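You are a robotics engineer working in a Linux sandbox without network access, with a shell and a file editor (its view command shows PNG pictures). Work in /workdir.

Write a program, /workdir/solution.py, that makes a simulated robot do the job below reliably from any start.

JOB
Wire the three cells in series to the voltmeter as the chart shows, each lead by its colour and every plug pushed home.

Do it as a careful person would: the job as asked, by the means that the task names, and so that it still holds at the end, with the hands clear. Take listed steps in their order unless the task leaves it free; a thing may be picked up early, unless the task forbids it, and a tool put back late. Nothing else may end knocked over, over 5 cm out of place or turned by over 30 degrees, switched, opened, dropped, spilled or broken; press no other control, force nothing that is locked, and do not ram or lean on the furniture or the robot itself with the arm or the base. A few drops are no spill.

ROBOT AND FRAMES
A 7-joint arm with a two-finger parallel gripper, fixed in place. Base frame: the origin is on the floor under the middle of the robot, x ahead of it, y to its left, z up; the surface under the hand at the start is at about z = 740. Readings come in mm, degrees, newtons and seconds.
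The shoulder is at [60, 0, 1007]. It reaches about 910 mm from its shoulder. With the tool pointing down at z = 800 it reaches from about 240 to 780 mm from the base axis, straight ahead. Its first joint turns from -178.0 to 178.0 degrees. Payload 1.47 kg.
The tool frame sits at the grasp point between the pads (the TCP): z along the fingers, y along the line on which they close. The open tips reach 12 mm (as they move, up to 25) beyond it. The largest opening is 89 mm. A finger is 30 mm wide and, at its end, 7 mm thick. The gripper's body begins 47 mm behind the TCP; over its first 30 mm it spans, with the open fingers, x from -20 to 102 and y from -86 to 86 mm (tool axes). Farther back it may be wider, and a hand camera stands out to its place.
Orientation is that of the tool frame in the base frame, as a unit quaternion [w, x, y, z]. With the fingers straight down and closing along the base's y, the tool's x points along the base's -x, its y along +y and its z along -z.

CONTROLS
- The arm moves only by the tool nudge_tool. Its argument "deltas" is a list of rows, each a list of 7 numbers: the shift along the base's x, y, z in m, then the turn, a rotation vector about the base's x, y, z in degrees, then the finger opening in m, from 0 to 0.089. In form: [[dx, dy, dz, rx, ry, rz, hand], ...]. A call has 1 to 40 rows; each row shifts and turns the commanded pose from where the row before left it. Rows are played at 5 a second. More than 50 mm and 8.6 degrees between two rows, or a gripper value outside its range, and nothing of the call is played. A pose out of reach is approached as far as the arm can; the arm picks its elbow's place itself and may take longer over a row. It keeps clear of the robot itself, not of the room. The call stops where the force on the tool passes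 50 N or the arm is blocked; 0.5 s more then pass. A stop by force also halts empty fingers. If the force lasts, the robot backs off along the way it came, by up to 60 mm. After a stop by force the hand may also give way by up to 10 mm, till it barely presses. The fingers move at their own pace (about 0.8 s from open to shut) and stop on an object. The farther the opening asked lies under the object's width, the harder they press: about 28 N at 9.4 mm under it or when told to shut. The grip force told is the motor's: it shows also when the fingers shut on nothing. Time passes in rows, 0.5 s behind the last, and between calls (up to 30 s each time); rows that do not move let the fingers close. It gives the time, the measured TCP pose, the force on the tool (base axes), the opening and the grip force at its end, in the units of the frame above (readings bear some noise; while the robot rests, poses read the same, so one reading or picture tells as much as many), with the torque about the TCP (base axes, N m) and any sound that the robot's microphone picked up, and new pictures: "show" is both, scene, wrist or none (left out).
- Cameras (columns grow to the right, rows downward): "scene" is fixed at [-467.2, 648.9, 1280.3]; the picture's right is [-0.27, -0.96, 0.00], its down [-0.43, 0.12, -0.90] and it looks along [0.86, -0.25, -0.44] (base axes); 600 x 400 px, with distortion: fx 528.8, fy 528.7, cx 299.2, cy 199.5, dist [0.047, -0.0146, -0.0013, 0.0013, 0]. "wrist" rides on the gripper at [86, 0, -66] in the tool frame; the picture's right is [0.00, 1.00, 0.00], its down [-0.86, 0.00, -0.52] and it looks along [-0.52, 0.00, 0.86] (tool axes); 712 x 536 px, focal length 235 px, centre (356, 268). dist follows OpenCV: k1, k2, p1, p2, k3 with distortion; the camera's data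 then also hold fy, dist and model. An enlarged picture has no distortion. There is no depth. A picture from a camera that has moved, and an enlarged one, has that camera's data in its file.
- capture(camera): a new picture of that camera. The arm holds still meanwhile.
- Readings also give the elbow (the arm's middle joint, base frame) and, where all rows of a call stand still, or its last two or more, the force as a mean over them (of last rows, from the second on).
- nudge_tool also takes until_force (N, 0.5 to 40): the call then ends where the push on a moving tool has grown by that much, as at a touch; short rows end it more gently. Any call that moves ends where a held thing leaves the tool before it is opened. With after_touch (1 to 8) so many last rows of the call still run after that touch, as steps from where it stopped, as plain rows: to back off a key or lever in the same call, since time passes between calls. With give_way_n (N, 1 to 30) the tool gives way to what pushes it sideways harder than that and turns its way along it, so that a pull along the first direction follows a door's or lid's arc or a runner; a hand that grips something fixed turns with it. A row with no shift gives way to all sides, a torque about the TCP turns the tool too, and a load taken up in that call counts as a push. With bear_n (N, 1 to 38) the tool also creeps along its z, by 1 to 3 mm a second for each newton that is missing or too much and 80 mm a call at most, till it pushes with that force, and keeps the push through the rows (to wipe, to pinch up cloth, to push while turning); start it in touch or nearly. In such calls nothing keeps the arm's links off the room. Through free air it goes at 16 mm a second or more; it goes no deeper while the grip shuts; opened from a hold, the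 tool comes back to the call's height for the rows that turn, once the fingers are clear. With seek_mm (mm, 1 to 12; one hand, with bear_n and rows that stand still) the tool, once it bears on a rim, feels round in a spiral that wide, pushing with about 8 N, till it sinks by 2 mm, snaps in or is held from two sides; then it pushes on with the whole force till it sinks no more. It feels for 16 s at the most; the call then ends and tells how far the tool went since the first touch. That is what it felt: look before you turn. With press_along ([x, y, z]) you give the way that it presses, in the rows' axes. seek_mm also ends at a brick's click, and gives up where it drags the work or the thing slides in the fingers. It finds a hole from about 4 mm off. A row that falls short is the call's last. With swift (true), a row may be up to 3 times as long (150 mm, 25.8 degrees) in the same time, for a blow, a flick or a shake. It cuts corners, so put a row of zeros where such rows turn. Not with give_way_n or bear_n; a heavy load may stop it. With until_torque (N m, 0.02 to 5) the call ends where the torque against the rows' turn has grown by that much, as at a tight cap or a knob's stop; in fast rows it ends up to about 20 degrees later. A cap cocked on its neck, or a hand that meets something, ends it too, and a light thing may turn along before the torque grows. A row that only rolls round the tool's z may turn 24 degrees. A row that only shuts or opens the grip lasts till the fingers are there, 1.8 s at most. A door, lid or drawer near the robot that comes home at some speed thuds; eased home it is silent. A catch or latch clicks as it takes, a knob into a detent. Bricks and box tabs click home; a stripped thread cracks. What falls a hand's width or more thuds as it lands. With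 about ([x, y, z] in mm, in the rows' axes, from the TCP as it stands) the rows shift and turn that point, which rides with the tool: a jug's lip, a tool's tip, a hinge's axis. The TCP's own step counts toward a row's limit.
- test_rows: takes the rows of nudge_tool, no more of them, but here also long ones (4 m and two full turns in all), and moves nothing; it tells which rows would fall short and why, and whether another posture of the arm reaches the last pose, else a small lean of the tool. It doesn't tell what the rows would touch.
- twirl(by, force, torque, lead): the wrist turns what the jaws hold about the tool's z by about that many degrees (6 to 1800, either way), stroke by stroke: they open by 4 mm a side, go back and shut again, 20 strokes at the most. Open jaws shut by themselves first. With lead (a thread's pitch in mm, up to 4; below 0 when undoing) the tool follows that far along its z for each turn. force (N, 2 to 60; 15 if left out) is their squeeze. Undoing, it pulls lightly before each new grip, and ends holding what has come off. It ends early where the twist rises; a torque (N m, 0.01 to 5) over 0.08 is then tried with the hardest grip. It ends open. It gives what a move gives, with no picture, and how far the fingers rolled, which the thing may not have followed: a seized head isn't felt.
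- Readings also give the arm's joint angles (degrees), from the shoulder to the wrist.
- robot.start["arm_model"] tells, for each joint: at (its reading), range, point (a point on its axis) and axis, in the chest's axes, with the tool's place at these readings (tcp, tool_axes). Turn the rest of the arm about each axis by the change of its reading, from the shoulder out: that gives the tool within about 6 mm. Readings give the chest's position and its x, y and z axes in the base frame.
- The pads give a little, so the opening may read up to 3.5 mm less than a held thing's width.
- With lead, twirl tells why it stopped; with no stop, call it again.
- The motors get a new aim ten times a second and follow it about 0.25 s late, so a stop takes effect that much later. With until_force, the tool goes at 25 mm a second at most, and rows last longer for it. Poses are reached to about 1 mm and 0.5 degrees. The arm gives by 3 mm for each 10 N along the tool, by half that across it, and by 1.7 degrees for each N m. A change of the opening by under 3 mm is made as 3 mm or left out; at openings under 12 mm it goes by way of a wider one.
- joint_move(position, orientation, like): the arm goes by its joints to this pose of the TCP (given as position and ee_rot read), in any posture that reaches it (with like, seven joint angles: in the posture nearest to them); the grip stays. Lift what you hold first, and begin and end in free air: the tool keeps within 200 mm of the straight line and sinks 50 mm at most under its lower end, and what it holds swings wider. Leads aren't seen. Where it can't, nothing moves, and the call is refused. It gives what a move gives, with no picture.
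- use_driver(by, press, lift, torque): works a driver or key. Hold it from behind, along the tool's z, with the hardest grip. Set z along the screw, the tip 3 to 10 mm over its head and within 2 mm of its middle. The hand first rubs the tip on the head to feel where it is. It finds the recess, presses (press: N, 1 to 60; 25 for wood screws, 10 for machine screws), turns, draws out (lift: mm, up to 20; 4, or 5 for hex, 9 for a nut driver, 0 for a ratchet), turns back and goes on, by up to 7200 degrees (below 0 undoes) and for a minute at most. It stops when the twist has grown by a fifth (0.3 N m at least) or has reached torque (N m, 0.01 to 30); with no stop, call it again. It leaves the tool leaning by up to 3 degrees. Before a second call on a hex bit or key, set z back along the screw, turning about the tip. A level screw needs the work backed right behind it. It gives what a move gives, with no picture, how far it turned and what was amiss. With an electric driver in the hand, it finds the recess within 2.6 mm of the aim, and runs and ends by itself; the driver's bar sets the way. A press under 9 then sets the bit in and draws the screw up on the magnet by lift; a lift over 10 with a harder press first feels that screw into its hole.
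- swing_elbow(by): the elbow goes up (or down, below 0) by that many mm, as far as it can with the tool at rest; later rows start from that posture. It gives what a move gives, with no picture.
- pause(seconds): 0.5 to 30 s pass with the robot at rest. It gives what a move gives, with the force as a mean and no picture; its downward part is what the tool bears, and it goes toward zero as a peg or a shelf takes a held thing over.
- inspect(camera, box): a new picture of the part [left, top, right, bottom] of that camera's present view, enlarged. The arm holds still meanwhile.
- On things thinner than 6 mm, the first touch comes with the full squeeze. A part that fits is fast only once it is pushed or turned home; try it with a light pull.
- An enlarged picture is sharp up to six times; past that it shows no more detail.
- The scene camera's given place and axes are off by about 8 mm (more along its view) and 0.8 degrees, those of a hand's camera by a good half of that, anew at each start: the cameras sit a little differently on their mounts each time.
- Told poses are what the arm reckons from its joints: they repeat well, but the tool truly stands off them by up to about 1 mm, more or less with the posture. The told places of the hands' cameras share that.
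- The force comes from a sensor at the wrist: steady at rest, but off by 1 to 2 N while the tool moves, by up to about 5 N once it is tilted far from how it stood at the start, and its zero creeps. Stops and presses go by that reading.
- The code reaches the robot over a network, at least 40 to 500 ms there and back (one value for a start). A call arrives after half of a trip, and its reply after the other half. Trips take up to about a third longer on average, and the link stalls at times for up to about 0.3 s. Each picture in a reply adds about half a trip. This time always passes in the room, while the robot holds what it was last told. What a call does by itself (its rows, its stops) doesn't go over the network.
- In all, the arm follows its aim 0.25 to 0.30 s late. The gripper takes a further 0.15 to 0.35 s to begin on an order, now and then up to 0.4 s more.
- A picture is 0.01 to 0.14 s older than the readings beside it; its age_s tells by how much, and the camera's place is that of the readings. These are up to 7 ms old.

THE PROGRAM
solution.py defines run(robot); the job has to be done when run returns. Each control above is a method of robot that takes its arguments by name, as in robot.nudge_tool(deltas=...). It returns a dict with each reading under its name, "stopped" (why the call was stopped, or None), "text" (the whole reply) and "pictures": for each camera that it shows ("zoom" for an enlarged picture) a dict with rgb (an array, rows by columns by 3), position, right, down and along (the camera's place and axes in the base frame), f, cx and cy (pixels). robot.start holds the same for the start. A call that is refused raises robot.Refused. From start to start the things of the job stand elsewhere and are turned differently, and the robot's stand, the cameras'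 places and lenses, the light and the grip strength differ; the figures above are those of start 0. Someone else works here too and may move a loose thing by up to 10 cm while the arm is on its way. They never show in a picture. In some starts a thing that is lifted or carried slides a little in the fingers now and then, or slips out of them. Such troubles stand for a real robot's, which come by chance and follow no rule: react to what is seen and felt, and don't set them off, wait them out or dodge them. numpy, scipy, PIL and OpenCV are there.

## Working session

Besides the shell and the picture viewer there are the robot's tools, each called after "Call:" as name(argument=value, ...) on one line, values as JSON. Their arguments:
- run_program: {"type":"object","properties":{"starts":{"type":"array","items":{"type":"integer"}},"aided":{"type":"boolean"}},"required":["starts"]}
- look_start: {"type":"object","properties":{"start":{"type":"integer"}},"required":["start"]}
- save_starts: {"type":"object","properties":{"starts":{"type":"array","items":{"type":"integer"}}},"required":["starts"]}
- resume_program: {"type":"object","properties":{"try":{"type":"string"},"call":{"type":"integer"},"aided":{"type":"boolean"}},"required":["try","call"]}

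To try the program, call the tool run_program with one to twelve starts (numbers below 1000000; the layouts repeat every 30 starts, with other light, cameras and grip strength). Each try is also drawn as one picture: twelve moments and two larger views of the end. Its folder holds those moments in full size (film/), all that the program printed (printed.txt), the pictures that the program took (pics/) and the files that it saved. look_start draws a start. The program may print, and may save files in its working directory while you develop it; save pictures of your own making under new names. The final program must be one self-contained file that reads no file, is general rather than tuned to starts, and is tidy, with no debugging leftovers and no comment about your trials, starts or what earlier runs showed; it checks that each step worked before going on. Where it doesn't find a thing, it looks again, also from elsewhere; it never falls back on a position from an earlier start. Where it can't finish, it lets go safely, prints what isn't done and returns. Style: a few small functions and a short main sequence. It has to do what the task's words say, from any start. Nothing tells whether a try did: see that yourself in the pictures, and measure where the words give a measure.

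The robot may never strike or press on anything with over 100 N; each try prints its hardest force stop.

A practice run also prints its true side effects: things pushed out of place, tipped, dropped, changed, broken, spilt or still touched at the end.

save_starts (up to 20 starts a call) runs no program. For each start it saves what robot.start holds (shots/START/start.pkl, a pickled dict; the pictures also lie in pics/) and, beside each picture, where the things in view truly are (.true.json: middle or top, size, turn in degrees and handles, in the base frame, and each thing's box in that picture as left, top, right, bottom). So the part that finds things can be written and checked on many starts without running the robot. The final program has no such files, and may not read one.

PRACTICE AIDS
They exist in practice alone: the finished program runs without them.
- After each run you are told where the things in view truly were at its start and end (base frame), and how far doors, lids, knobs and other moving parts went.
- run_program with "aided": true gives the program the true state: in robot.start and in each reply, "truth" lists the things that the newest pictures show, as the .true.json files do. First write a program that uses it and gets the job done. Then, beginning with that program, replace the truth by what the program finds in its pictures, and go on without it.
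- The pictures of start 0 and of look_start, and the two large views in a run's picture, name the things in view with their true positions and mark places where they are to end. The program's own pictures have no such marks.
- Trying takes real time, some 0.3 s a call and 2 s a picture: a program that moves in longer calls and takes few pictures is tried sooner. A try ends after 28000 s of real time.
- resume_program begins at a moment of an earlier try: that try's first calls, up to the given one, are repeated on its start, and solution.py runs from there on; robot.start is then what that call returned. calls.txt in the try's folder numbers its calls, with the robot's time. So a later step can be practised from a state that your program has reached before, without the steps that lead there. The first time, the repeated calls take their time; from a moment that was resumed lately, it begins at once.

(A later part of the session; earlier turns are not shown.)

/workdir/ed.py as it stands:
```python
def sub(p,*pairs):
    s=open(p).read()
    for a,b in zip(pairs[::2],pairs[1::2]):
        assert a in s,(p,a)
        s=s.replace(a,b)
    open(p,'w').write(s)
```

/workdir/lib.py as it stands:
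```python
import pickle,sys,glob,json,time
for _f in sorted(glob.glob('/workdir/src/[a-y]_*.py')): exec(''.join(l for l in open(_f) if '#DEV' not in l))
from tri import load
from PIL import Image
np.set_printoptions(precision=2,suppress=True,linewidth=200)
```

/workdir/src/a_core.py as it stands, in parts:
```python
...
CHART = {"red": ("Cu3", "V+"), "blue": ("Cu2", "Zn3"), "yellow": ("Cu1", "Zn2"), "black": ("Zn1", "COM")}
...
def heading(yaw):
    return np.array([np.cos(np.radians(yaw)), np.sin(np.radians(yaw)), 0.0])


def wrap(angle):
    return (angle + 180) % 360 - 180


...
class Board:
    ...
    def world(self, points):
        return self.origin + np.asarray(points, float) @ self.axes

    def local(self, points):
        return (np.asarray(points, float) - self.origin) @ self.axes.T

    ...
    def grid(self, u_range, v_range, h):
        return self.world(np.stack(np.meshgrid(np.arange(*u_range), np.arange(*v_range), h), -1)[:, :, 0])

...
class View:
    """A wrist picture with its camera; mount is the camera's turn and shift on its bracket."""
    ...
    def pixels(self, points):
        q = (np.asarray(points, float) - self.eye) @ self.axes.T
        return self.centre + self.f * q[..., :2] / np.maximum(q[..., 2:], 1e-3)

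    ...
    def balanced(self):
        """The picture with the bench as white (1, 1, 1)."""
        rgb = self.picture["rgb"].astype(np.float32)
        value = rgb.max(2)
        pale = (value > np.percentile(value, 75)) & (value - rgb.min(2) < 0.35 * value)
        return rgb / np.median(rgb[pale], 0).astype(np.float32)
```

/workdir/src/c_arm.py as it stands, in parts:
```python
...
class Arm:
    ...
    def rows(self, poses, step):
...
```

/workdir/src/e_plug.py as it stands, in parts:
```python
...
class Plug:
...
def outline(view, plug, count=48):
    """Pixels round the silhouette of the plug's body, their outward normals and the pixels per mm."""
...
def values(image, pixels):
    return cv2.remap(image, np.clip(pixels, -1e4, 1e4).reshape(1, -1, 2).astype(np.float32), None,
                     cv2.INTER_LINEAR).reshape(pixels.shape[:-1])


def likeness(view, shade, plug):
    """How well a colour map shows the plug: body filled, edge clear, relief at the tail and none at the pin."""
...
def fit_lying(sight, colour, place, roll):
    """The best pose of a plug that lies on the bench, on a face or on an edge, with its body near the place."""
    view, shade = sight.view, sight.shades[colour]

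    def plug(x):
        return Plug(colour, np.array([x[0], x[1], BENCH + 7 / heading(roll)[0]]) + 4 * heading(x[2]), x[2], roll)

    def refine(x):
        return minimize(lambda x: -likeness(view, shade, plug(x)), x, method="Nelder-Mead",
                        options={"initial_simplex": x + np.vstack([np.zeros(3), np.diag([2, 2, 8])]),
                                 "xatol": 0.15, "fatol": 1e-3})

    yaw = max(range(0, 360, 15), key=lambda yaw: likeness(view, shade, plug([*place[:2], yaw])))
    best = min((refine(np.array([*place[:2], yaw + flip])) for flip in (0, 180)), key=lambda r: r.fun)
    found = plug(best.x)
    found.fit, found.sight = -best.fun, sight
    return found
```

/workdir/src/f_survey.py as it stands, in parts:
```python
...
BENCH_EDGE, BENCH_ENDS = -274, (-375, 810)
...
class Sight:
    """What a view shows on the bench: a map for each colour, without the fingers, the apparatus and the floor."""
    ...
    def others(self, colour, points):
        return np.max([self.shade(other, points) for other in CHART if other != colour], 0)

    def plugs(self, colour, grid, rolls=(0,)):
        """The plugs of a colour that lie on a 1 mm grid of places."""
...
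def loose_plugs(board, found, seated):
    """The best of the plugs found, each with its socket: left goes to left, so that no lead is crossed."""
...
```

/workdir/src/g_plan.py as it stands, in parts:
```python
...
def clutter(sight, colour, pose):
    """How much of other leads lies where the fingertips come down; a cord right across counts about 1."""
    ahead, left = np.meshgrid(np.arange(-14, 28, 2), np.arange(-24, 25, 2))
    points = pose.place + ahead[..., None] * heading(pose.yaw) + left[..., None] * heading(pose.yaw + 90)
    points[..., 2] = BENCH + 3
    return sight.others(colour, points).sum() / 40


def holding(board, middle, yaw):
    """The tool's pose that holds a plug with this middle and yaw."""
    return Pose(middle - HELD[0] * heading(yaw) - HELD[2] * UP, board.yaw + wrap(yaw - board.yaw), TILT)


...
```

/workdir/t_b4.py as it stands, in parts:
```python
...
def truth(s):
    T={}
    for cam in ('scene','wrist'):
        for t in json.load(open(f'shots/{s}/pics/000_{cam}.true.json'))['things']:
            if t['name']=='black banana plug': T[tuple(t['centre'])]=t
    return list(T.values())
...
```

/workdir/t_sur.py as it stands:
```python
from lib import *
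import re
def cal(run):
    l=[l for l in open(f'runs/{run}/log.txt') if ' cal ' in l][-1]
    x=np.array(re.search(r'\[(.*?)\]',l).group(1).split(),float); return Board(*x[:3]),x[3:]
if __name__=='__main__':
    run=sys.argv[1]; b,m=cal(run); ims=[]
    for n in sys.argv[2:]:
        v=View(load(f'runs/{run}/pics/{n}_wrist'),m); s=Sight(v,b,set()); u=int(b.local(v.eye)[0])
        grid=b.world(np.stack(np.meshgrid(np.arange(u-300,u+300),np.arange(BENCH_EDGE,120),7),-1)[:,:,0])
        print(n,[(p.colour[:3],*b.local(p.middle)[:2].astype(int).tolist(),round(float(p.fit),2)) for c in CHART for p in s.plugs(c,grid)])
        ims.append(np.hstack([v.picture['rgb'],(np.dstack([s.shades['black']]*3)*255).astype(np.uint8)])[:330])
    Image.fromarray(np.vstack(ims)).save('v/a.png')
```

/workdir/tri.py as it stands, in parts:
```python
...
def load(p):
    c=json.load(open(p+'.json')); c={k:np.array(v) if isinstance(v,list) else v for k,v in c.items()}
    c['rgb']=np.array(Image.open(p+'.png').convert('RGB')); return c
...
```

View /workdir/v/a.png

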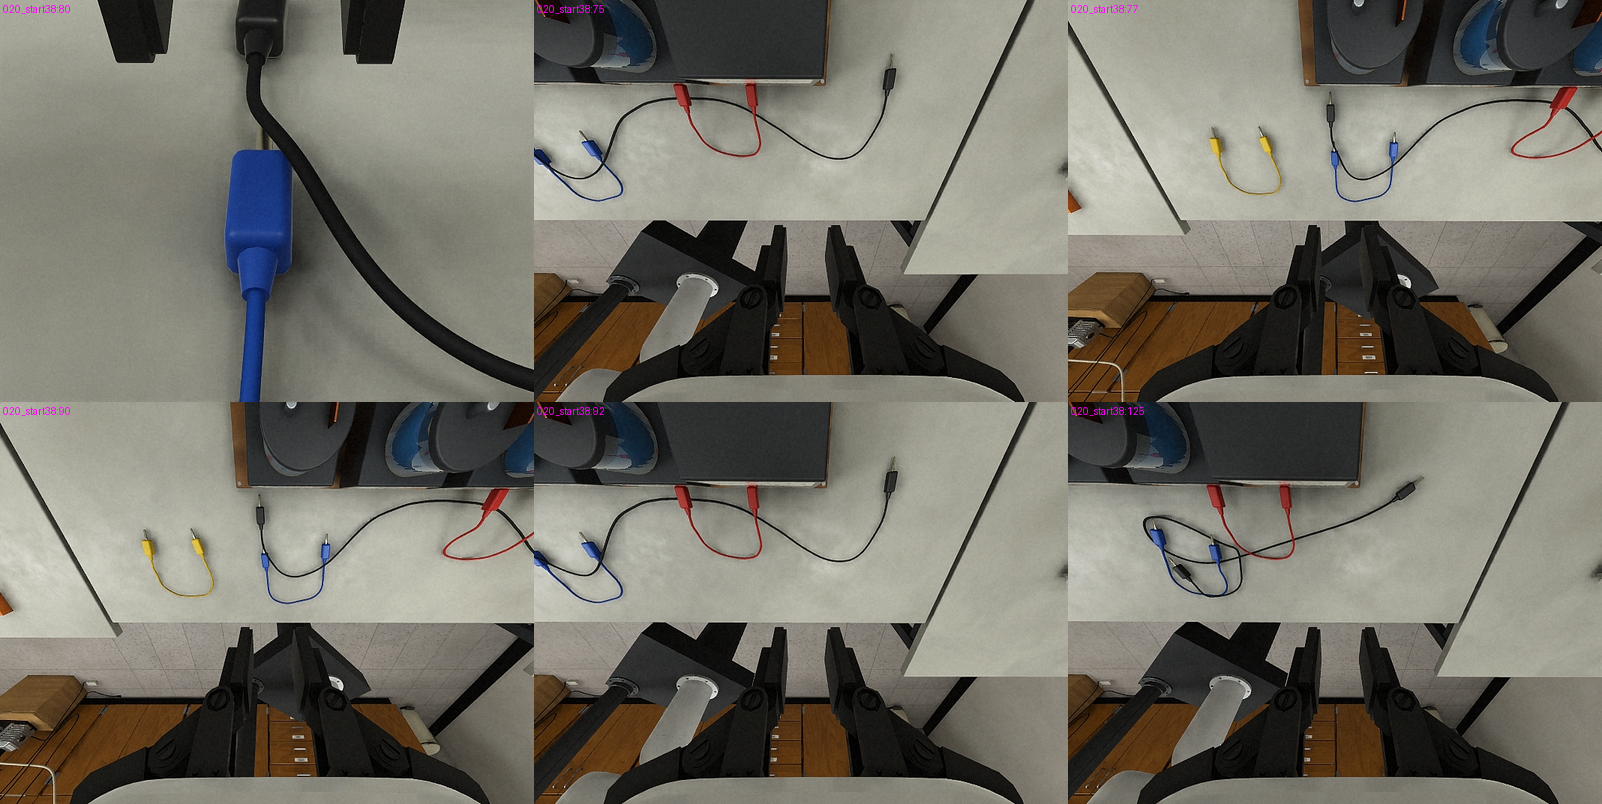

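```bash
cd /workdir && cat > t_x.py <<'E'
from t_sur import *
R=pickle.load(open('cov.pkl','rb')); H={}
for run,n,col,mid,yaw,roll,f,o,loc in R:
    if col=='black': continue
    b,m=cal(run); v=View(load(f[:-4]),m); p=Plug(col,mid,yaw)
    hsv=cv2.cvtColor(cv2.GaussianBlur(v.balanced(),(0,0),.6),cv2.COLOR_RGB2HSV)
    h=wrap(values(hsv[...,0].copy(),v.pixels(p.world([(-4,0,7),(-8,3,7),(-17.5,0,0),(-22,0,3)]))))
    H.setdefault(col,[]).append((*h,))
    if run=='020_start41' and n==21:
        s=Sight(v,b,set(),.5)
        Image.fromarray(np.hstack([v.picture['rgb'],(np.dstack([s.shades['yellow']]*3)*255).astype(np.uint8)])).save('v/a.png'); print(h)
        print([(q.fit,wrap(q.yaw-b.yaw),q.roll,b.local(q.middle)) for q in s.plugs(col,b.grid((495,565),(-88,-18),7),(0,))])
for c,h in H.items(): print(c,np.percentile(h,[0,5,50,95,100],axis=0).round())
E
python3 t_x.py
```

```text
[46.38 46.94 46.66 33.6 ]
[(np.float64(0.6759681105613708), np.float64(-179.56088297710653), 0, array([527.94, -61.8 ,   7.  ])), (np.float64(0.5536839962005615), np.float64(-5.218003507646841), 0, array([527.7 , -60.54,   7.  ]))]
yellow [[45. 45. 46. 34.]
 [46. 46. 46. 46.]
 [47. 47. 48. 48.]
 [49. 49. 50. 50.]
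 [50. 51. 51. 51.]]
red [[1. 1. 1. 1.]
 [1. 1. 1. 1.]
 [2. 2. 2. 2.]
 [3. 3. 2. 2.]
 [3. 3. 3. 2.]]
blue [[-139. -138. -138. -139.]
 [-138. -138. -138. -138.]
 [-136. -136. -136. -136.]
 [-135. -135. -135. -135.]
 [-134. -135. -135.   24.]]
```

View /workdir/v/a.png

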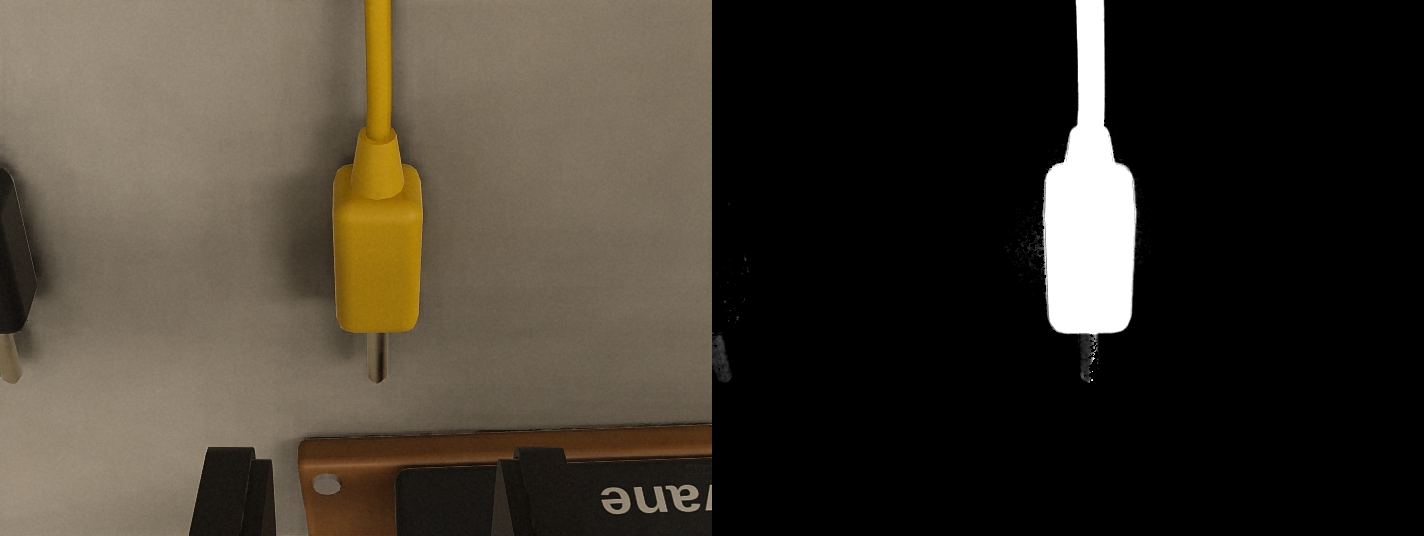

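```bash
cd /workdir && cp -r src old/src_020 && cp cov.pkl cov_old.pkl && python3 - <<'E'
from ed import sub
sub('src/e_plug.py','''    yaw = max(range(0, 360, 15), key=lambda yaw: likeness(view, shade, plug([*place[:2], yaw])))
    best = min((refine(np.array([*place[:2], yaw + flip])) for flip in (0, 180)), key=lambda r: r.fun)
''','''    guesses = [[*(place + ahead * heading(yaw))[:2], yaw] for yaw in range(0, 360, 15) for ahead in (0, 5)]
    best = refine(np.array(max(guesses, key=lambda x: likeness(view, shade, plug(x)))))
    best = min(best, refine(best.x + [0, 0, 180]), key=lambda result: result.fun)
''')
E
python3 t_cov0.py 019 020; python3 - <<'E'
import pickle,numpy as np
A=pickle.load(open('/workdir/cov_old.pkl','rb'));B=pickle.load(open('/workdir/cov.pkl','rb'))
for a,b in zip(A,B):
    d=np.linalg.norm(a[3]-b[3]); y=(a[4]-b[4]+180)%360-180
    if d>0.8 or abs(y)>2 or a[5]!=b[5]: print(a[:3],round(d,1),round(y,1),a[5],b[5],a[7])
E
cat > t_sv.py <<'E'
"""Survey fits at the first two stations of each run against the truth."""
from t_sur import *
import os
from multiprocessing import Pool
def one(run):
    st=int(run.split('start')[1])%30; b,m=cal(run); found=[]
    T=[t for t in json.load(open(glob.glob(f'shots/{st}/*wrist.true.json')[0] if glob.glob(f'shots/{st}/*wrist.true.json') else glob.glob(f'shots/{st}/pics/*wrist.true.json')[0])) ] if 0 else None
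    for f in sorted(glob.glob(f'runs/{run}/pics/*_wrist.png'))[6:8]:
        v=View(load(f[:-4]),m); s=Sight(v,b,set()); u=int(b.local(v.eye)[0])
        found+=[p for c in CHART for p in s.plugs(c,b.grid((u-300,u+300),(BENCH_EDGE,170),7))]
    L=loose_plugs(b,found,set())
    return run,len(found),' '.join(f"{p.fit:.2f}/{wrap(p.yaw-b.yaw):.0f}" for p in L)
if __name__=='__main__':
    for r in Pool(2).map(one,[os.path.basename(r) for a in sys.argv[1:] for r in sorted(glob.glob(f'runs/{a}*'))]): print(*r)
E
time python3 t_sv.py 020
```

```text
148
('019_start19', 198, 'black') 0.9 -2.5 0 0 14.00
('019_start5', 203, 'black') 4.8 0.5 0 0 13.90
('019_start5', 239, 'black') 6.1 0.3 0 0 13.90
('020_start32', 217, 'black') 11.1 174.1 0 45 14.10
('020_start37', 119, 'blue') 8.9 176.3 0 0 14.10
('020_start38', 167, 'black') 1.8 3.1 0 0 
('020_start38', 175, 'black') 4.9 0.1 0 0 
('020_start39', 178, 'black') 5.5 3.1 0 45 14.00
('020_start40', 179, 'black') 1.7 0.2 0 0 13.90
('020_start41', 21, 'yellow') 8.6 -177.5 0 0 
('020_start41', 255, 'black') 9.2 3.1 0 0 13.90
('020_start43', 248, 'black') 11.0 -1.1 0 0 14.00
('020_start45', 172, 'black') 8.0 -176.3 0 0 14.10
020_start30 14 0.70/-11 0.69/-11 0.62/25 0.69/24 0.61/-9 0.63/-10 0.74/-5 0.71/-5
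020_start32 11 0.71/21 0.73/19 0.73/12 0.76/11 0.64/15 0.69/14 0.70/-7 0.77/-9
020_start34 11 0.67/8 0.61/8 0.57/0 0.62/-2 0.60/3 0.62/3 0.70/14 0.76/10
020_start37 11 0.69/-28 0.59/-28 0.68/-8 0.62/-8 0.57/29 0.63/31 0.73/-9 0.65/-12
020_start38 12 0.75/-32 0.73/-33 0.75/-13 0.74/-13 0.73/28 0.75/27 0.78/5 0.80/3
020_start39 10 0.70/-25 0.70/-26 0.76/-14 0.75/-16 0.73/-32 0.69/-33 0.69/6 0.74/3
020_start40 11 0.64/-16 0.64/-17 0.61/2 0.65/2 0.66/-29 0.62/-30 0.64/2 0.72/3
020_start41 9 0.78/-4 0.77/-4 0.73/-14 0.74/-14 0.72/-1 0.73/-3 0.69/-4 0.79/-7
020_start42 12 0.74/-1 0.70/-1 0.71/-30 0.63/-30 0.67/-10 0.63/-11 0.64/-9 0.73/-8
020_start43 14 0.88/38 0.81/-7 0.71/-10 0.49/-1
020_start45 11 0.70/22 0.73/21 0.60/-16 0.54/-16 0.66/-38 0.62/-40 0.66/-1 0.68/-1
020_start46 13 0.72/30 0.75/30 0.69/30 0.74/28 0.71/-24 0.67/-24 0.73/-8 0.77/-10
real	0m6.121s
user	0m11.173s
sys	0m0.536s
```

```bash
cd /workdir && cat > t_x.py <<'E'
from t_sur import *
from PIL import ImageDraw
A=pickle.load(open('cov_old.pkl','rb'));B=pickle.load(open('cov.pkl','rb')); ims=[]
for a,c in zip(A,B):
    if np.linalg.norm(a[3]-c[3])<3: continue
    b,m=cal(a[0]); v=View(load(a[6][:-4]),m); s=Sight(v,b,set(),.5)
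    im=np.ascontiguousarray(v.picture['rgb']//2+(s.shades[a[2]][...,None]*100).astype(np.uint8)); t=''
    for r,colr in ((a,(255,0,0)),(c,(0,255,0))):
        p=Plug(r[2],r[3],r[4],r[5]); e,_,_=outline(v,p); cv2.polylines(im,[e.astype(np.int32)],True,colr,2); cv2.circle(im,tuple(v.pixels(p.world([27,0,0])).astype(int)),5,colr,-1); t+=f' {likeness(v,s.shades[a[2]],p):.2f}'
    im=Image.fromarray(im).resize((356,268)); ImageDraw.Draw(im).text((2,2),f'{a[0]}:{a[1]}{t}',fill=(255,255,0)); ims.append(im)
M=Image.new('RGB',(356*5,268*2))
for k,i in enumerate(ims): M.paste(i,(k%5*356,k//5*268))
M.save('v/a.png')
E
python3 t_x.py; head -8 runs/020_start43/log.txt | cut -c1-150
```

```text
  1     2s   swing like [  51  -19    0  113    0   86 -149] got [  51  -18    0  113    0   86 -148] 
  3     4s   swing like [  47  -15   -3  125   -1   70 -160] got [  49  -15   -5  125   -1   70 -160] 
  7     8s gap 0.19 25.20 -2.10
 15    17s cal [277.3 542.1  44.9   0.1   0.1   0.    2.3   4.6  -0.2] [6, 4, 3, 3, 3] 0.09
 15    17s cal [277.1 542.1  45.    0.1   0.1   0.    2.3   4.6  -0.3] [6, 4, 3, 4, 3] 0.10
 17    23s   swing like [ 13   9   0  97   0  74 -32] got [  9   8   4  97  -1  74 -32] 
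 19    26s   swing like [ 73   4   0 103   0  73  28] got [ 64   4   8 103  -1  73  28] 
 21    30s   swing like [ -1  13   4  96  15  56 -49] got [  0  13   4  96  15  56 -49] 
```

View /workdir/v/a.png

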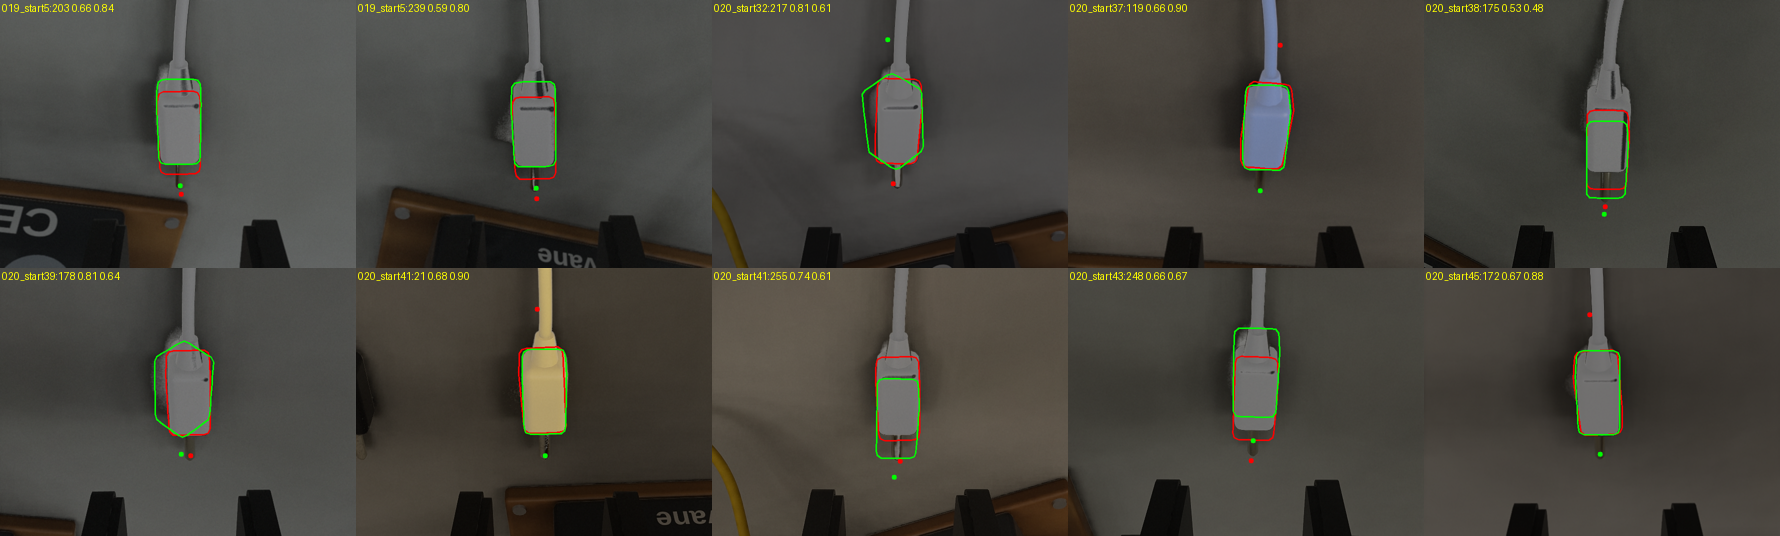

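```bash
cd /workdir && python3 - <<'E'
from ed import sub
sub('src/e_plug.py','''    def refine(x):
        return minimize(''','''    def refine(guesses):
        x = np.array(max(guesses, key=lambda x: likeness(view, shade, plug(x))))
        return minimize(''','''    guesses = [[*(place + ahead * heading(yaw))[:2], yaw] for yaw in range(0, 360, 15) for ahead in (0, 5)]
    best = refine(np.array(max(guesses, key=lambda x: likeness(view, shade, plug(x)))))
    best = min(best, refine(best.x + [0, 0, 180]), key=lambda result: result.fun)
''','''    rough = refine([[*place[:2], yaw] for yaw in range(0, 360, 15)]).x
    best = refine([rough + ahead * heading(rough[2]) + [0, 0, flip] for ahead in range(-12, 13) for flip in (0, 180)])
''')
E
python3 t_cov0.py 019 020; cat > t_y.py <<'E'
from t_sur import *
A=pickle.load(open('cov_old.pkl','rb'));B=pickle.load(open('cov.pkl','rb')); F=[]
for a,c in zip(A,B):
    b,m=cal(a[0]); v=View(load(a[6][:-4]),m); s=Sight(v,b,set(),.5)
    f=[likeness(v,s.shades[a[2]],Plug(r[2],r[3],r[4],r[5])) for r in (a,c)]; F.append(f)
    if f[1]<0.8 or f[1]<f[0]-.02: print(a[:3],np.round(f,2),c[5],c[7])
print(np.mean(F,0))
E
python3 t_y.py; python3 t_x.py; python3 t_sv.py 020
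```

```text
148
('020_start38', 302, 'black') [0.69 0.69] 45 14.40
('020_start39', 178, 'black') [0.81 0.8 ] 0 14.00
[0.88 0.89]
020_start30 10 0.70/-11 0.69/-11 0.62/25 0.69/24 0.61/-10 0.63/-10 0.74/-5 0.71/-5
020_start32 10 0.71/21 0.73/19 0.73/12 0.76/11 0.64/15 0.69/14 0.70/-7 0.77/-9
020_start34 9 0.68/8 0.61/8 0.57/0 0.62/-2 0.60/3 0.62/3 0.70/14 0.76/10
020_start37 9 0.69/-28 0.59/-28 0.68/-8 0.62/-8 0.57/29 0.63/31 0.73/-9 0.65/-12
020_start38 12 0.75/-32 0.73/-33 0.75/-13 0.74/-13 0.73/27 0.75/27 0.78/5 0.80/3
020_start39 9 0.70/-25 0.64/-25 0.76/-14 0.75/-16 0.73/-32 0.69/-33 0.69/6 0.75/2
020_start40 10 0.64/-16 0.64/-17 0.61/2 0.65/2 0.66/-29 0.62/-30 0.64/2 0.72/3
020_start41 8 0.78/-4 0.77/-4 0.73/-14 0.74/-14 0.72/-1 0.73/-3 0.69/-4 0.79/-7
020_start42 9 0.74/-1 0.70/-1 0.71/-30 0.63/-30 0.67/-10 0.63/-11 0.64/-9 0.73/-8
020_start43 13 0.88/38 0.81/-7 0.71/-10
020_start45 10 0.70/22 0.73/21 0.60/-16 0.54/-16 0.66/-38 0.62/-40 0.66/-1 0.68/-1
020_start46 12 0.72/30 0.75/30 0.69/30 0.74/28 0.71/-24 0.67/-24 0.73/-8 0.77/-10
```

View /workdir/v/a.png

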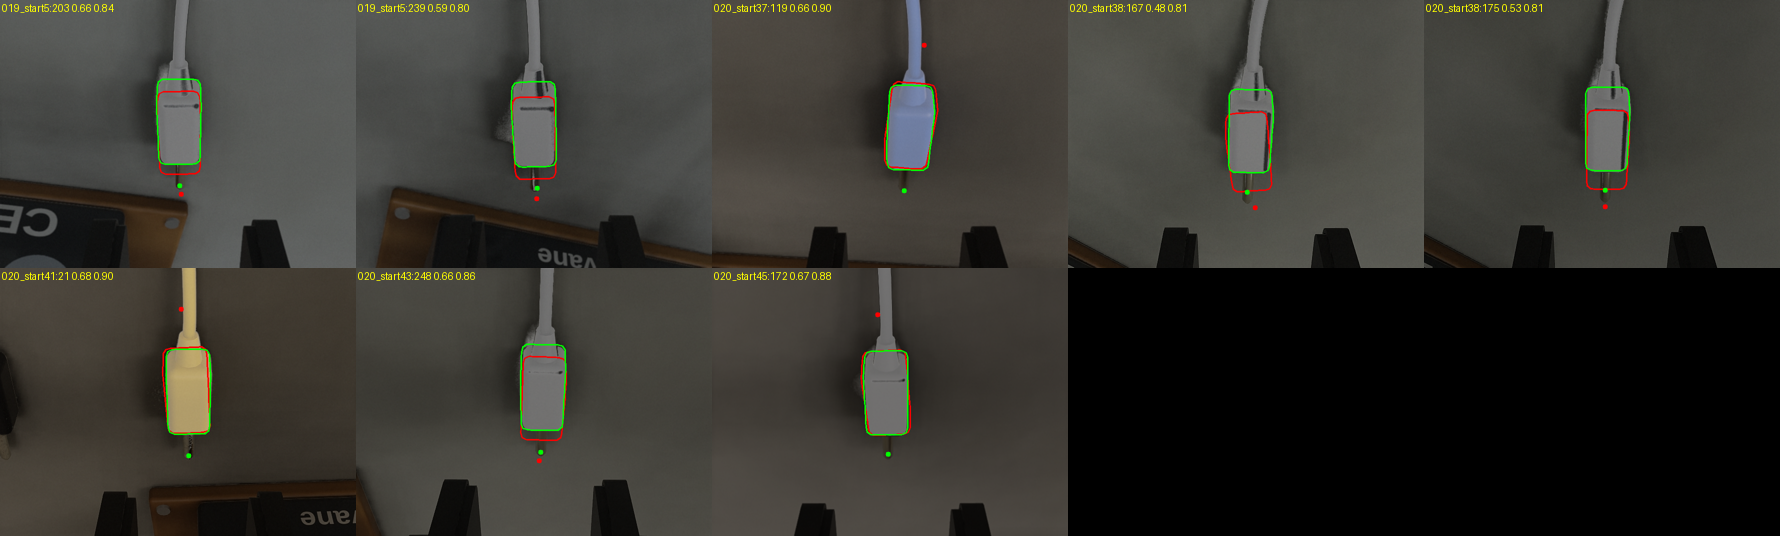

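```bash
cd /workdir && python3 t_cov0.py 018 019 020 && cat > t_cov.py <<'E'
from t_sur import *
R=pickle.load(open('cov.pkl','rb')); rows=[]
for run,n,col,mid,yaw,roll,f,o,loc in R:
    b,m=cal(run); s=Sight(View(load(f[:-4]),m),b,set(),0.5); p=Plug(col,mid,yaw)
    def along(xs,ys,z): return s.others(col,p.world(np.array([[(x,y,z) for y in ys] for x in xs]))).mean(1).sum()
    rows.append((run,n,col,o,along(range(-33,8),(-1,0,1),4),along(range(-10,6),(-10,10),9),along(range(12,28),(-4,4),1),clutter(s,col,holding(b,mid,yaw))))
for k in (4,5,6):
    print('by',k)
    for r in sorted(rows,key=lambda r:-r[k])[:9]: print('  ',*r[:4],*(f'{x:.1f}' for x in r[4:8]))
E
python3 t_cov.py
```

```text
020_start38 95 blue 14.00 0.0 5.2 0.0 1.5
020_start38 60 red 14.00 0.0 0.0 3.0 0.3
019_start3 21 yellow 13.90 0.0 0.0 1.6 0.5
020_start39 109 blue 14.00 0.0 0.5 0.0 1.7
020_start46 161 black 14.00 0.0 0.1 0.0 0.0
020_start39 219 black 14.00 0.0 0.1 0.0 0.0
019_start3 262 black 13.90 0.0 0.1 0.0 0.0
020_start41 255 black 13.90 0.0 0.0 0.0 0.0
020_start38 145 blue 14.00 0.0 0.0 0.1 1.6
020_start32 217 black 14.10 0.0 0.0 0.0 0.0
020_start39 178 black 14.00 0.0 0.0 0.0 0.0
019_start5 239 black 13.90 0.0 0.0 0.0 0.0
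020_start43 228 black 14.00 0.0 0.0 0.0 0.0
019_start5 203 black 13.90 0.0 0.0 0.0 0.0
020_start38 302 black 14.40 0.0 0.0 0.0 0.0
019_start3 226 black 13.90 0.0 0.0 0.0 0.0
020_start38 130 black 14.00 0.0 0.0 0.0 0.0
020_start38 167 black  0.0 0.0 0.0 0.0
020_start45 192 black 14.10 0.0 0.0 0.0 0.0
020_start32 183 black 14.10 0.0 0.0 0.0 0.0multiprocessing.pool.RemoteTraceback: 
"""
Traceback (most recent call last):
  File "/workdir/t_cov0.py", line 17, in one
    near=s.plugs(col,b.grid((uv[0]-35,uv[0]+35),(uv[1]-35,uv[1]+35),7),(0,45))
                 ^^^
UnboundLocalError: cannot access local variable 'col' where it is not associated with a value
"""

The above exception was the direct cause of the following exception:

Traceback (most recent call last):
  File "/workdir/t_cov0.py", line 27, in <module>
    R=sum(Pool(8).map(one,runs),[]); pickle.dump(R,open('cov.pkl','wb')); print(len(R))
          ~~~~~~~~~~~^^^^^^^^^^
UnboundLocalError: cannot access local variable 'col' where it is not associated with a value
```

```bash
cd /workdir && cat > t_cov.py <<'E'
from t_sur import *
R=pickle.load(open('cov.pkl','rb')); rows=[]
for run,n,col,mid,yaw,roll,f,o,loc in R:
    b,m=cal(run); s=Sight(View(load(f[:-4]),m),b,set(),0.5); p=Plug(col,mid,yaw)
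    def along(xs,ys,z): return s.others(col,p.world(np.array([[(x,y,z) for y in ys] for x in xs]))).mean(1).sum()
    rows.append((run,n,col,o,along(range(-33,8),(-1,0,1),4),along(range(-10,6),(-10,10),9),along(range(12,28),(-4,4),1),clutter(s,col,holding(b,mid,yaw))))
for k in (4,5,6):
    print('by',k)
    for r in sorted(rows,key=lambda r:-r[k])[:7]: print('  ',*r[:4],*(f'{x:.1f}' for x in r[4:8]))
E
python3 t_cov.py
```

```text
by 4
   020_start38 95 blue 14.00 5.0 0.1 0.0 1.5
   020_start46 161 black 14.00 0.1 0.0 0.0 0.0
   020_start39 219 black 14.00 0.1 0.0 0.0 0.0
   020_start38 302 black 14.40 0.0 0.0 0.0 0.0
   020_start39 178 black 14.00 0.0 0.0 0.0 0.0
   020_start38 130 black 14.00 0.0 0.0 0.0 0.0
   019_start3 262 black 13.90 0.0 0.0 0.0 0.0
by 5
   020_start38 80 blue 14.80 0.0 5.4 4.5 1.4
   019_start3 21 yellow 13.90 0.0 4.1 2.9 0.5
   020_start30 21 yellow 14.00 0.0 2.5 0.5 0.2
   020_start38 145 blue 14.00 0.0 2.4 0.1 1.6
   020_start38 60 red 14.00 0.0 2.3 4.7 0.3
   020_start42 37 red 14.10 0.0 2.0 0.0 0.4
   020_start37 59 red 14.10 0.0 1.9 0.0 0.5
by 6
   020_start38 60 red 14.00 0.0 2.3 4.7 0.3
   020_start38 80 blue 14.80 0.0 5.4 4.5 1.4
   019_start3 21 yellow 13.90 0.0 4.1 2.9 0.5
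   020_start30 21 yellow 14.00 0.0 2.5 0.5 0.2
   020_start38 145 blue 14.00 0.0 2.4 0.1 1.6
   020_start42 37 red 14.10 0.0 2.0 0.0 0.4
   020_start43 82 blue 14.00 0.0 0.6 0.0 0.3
```

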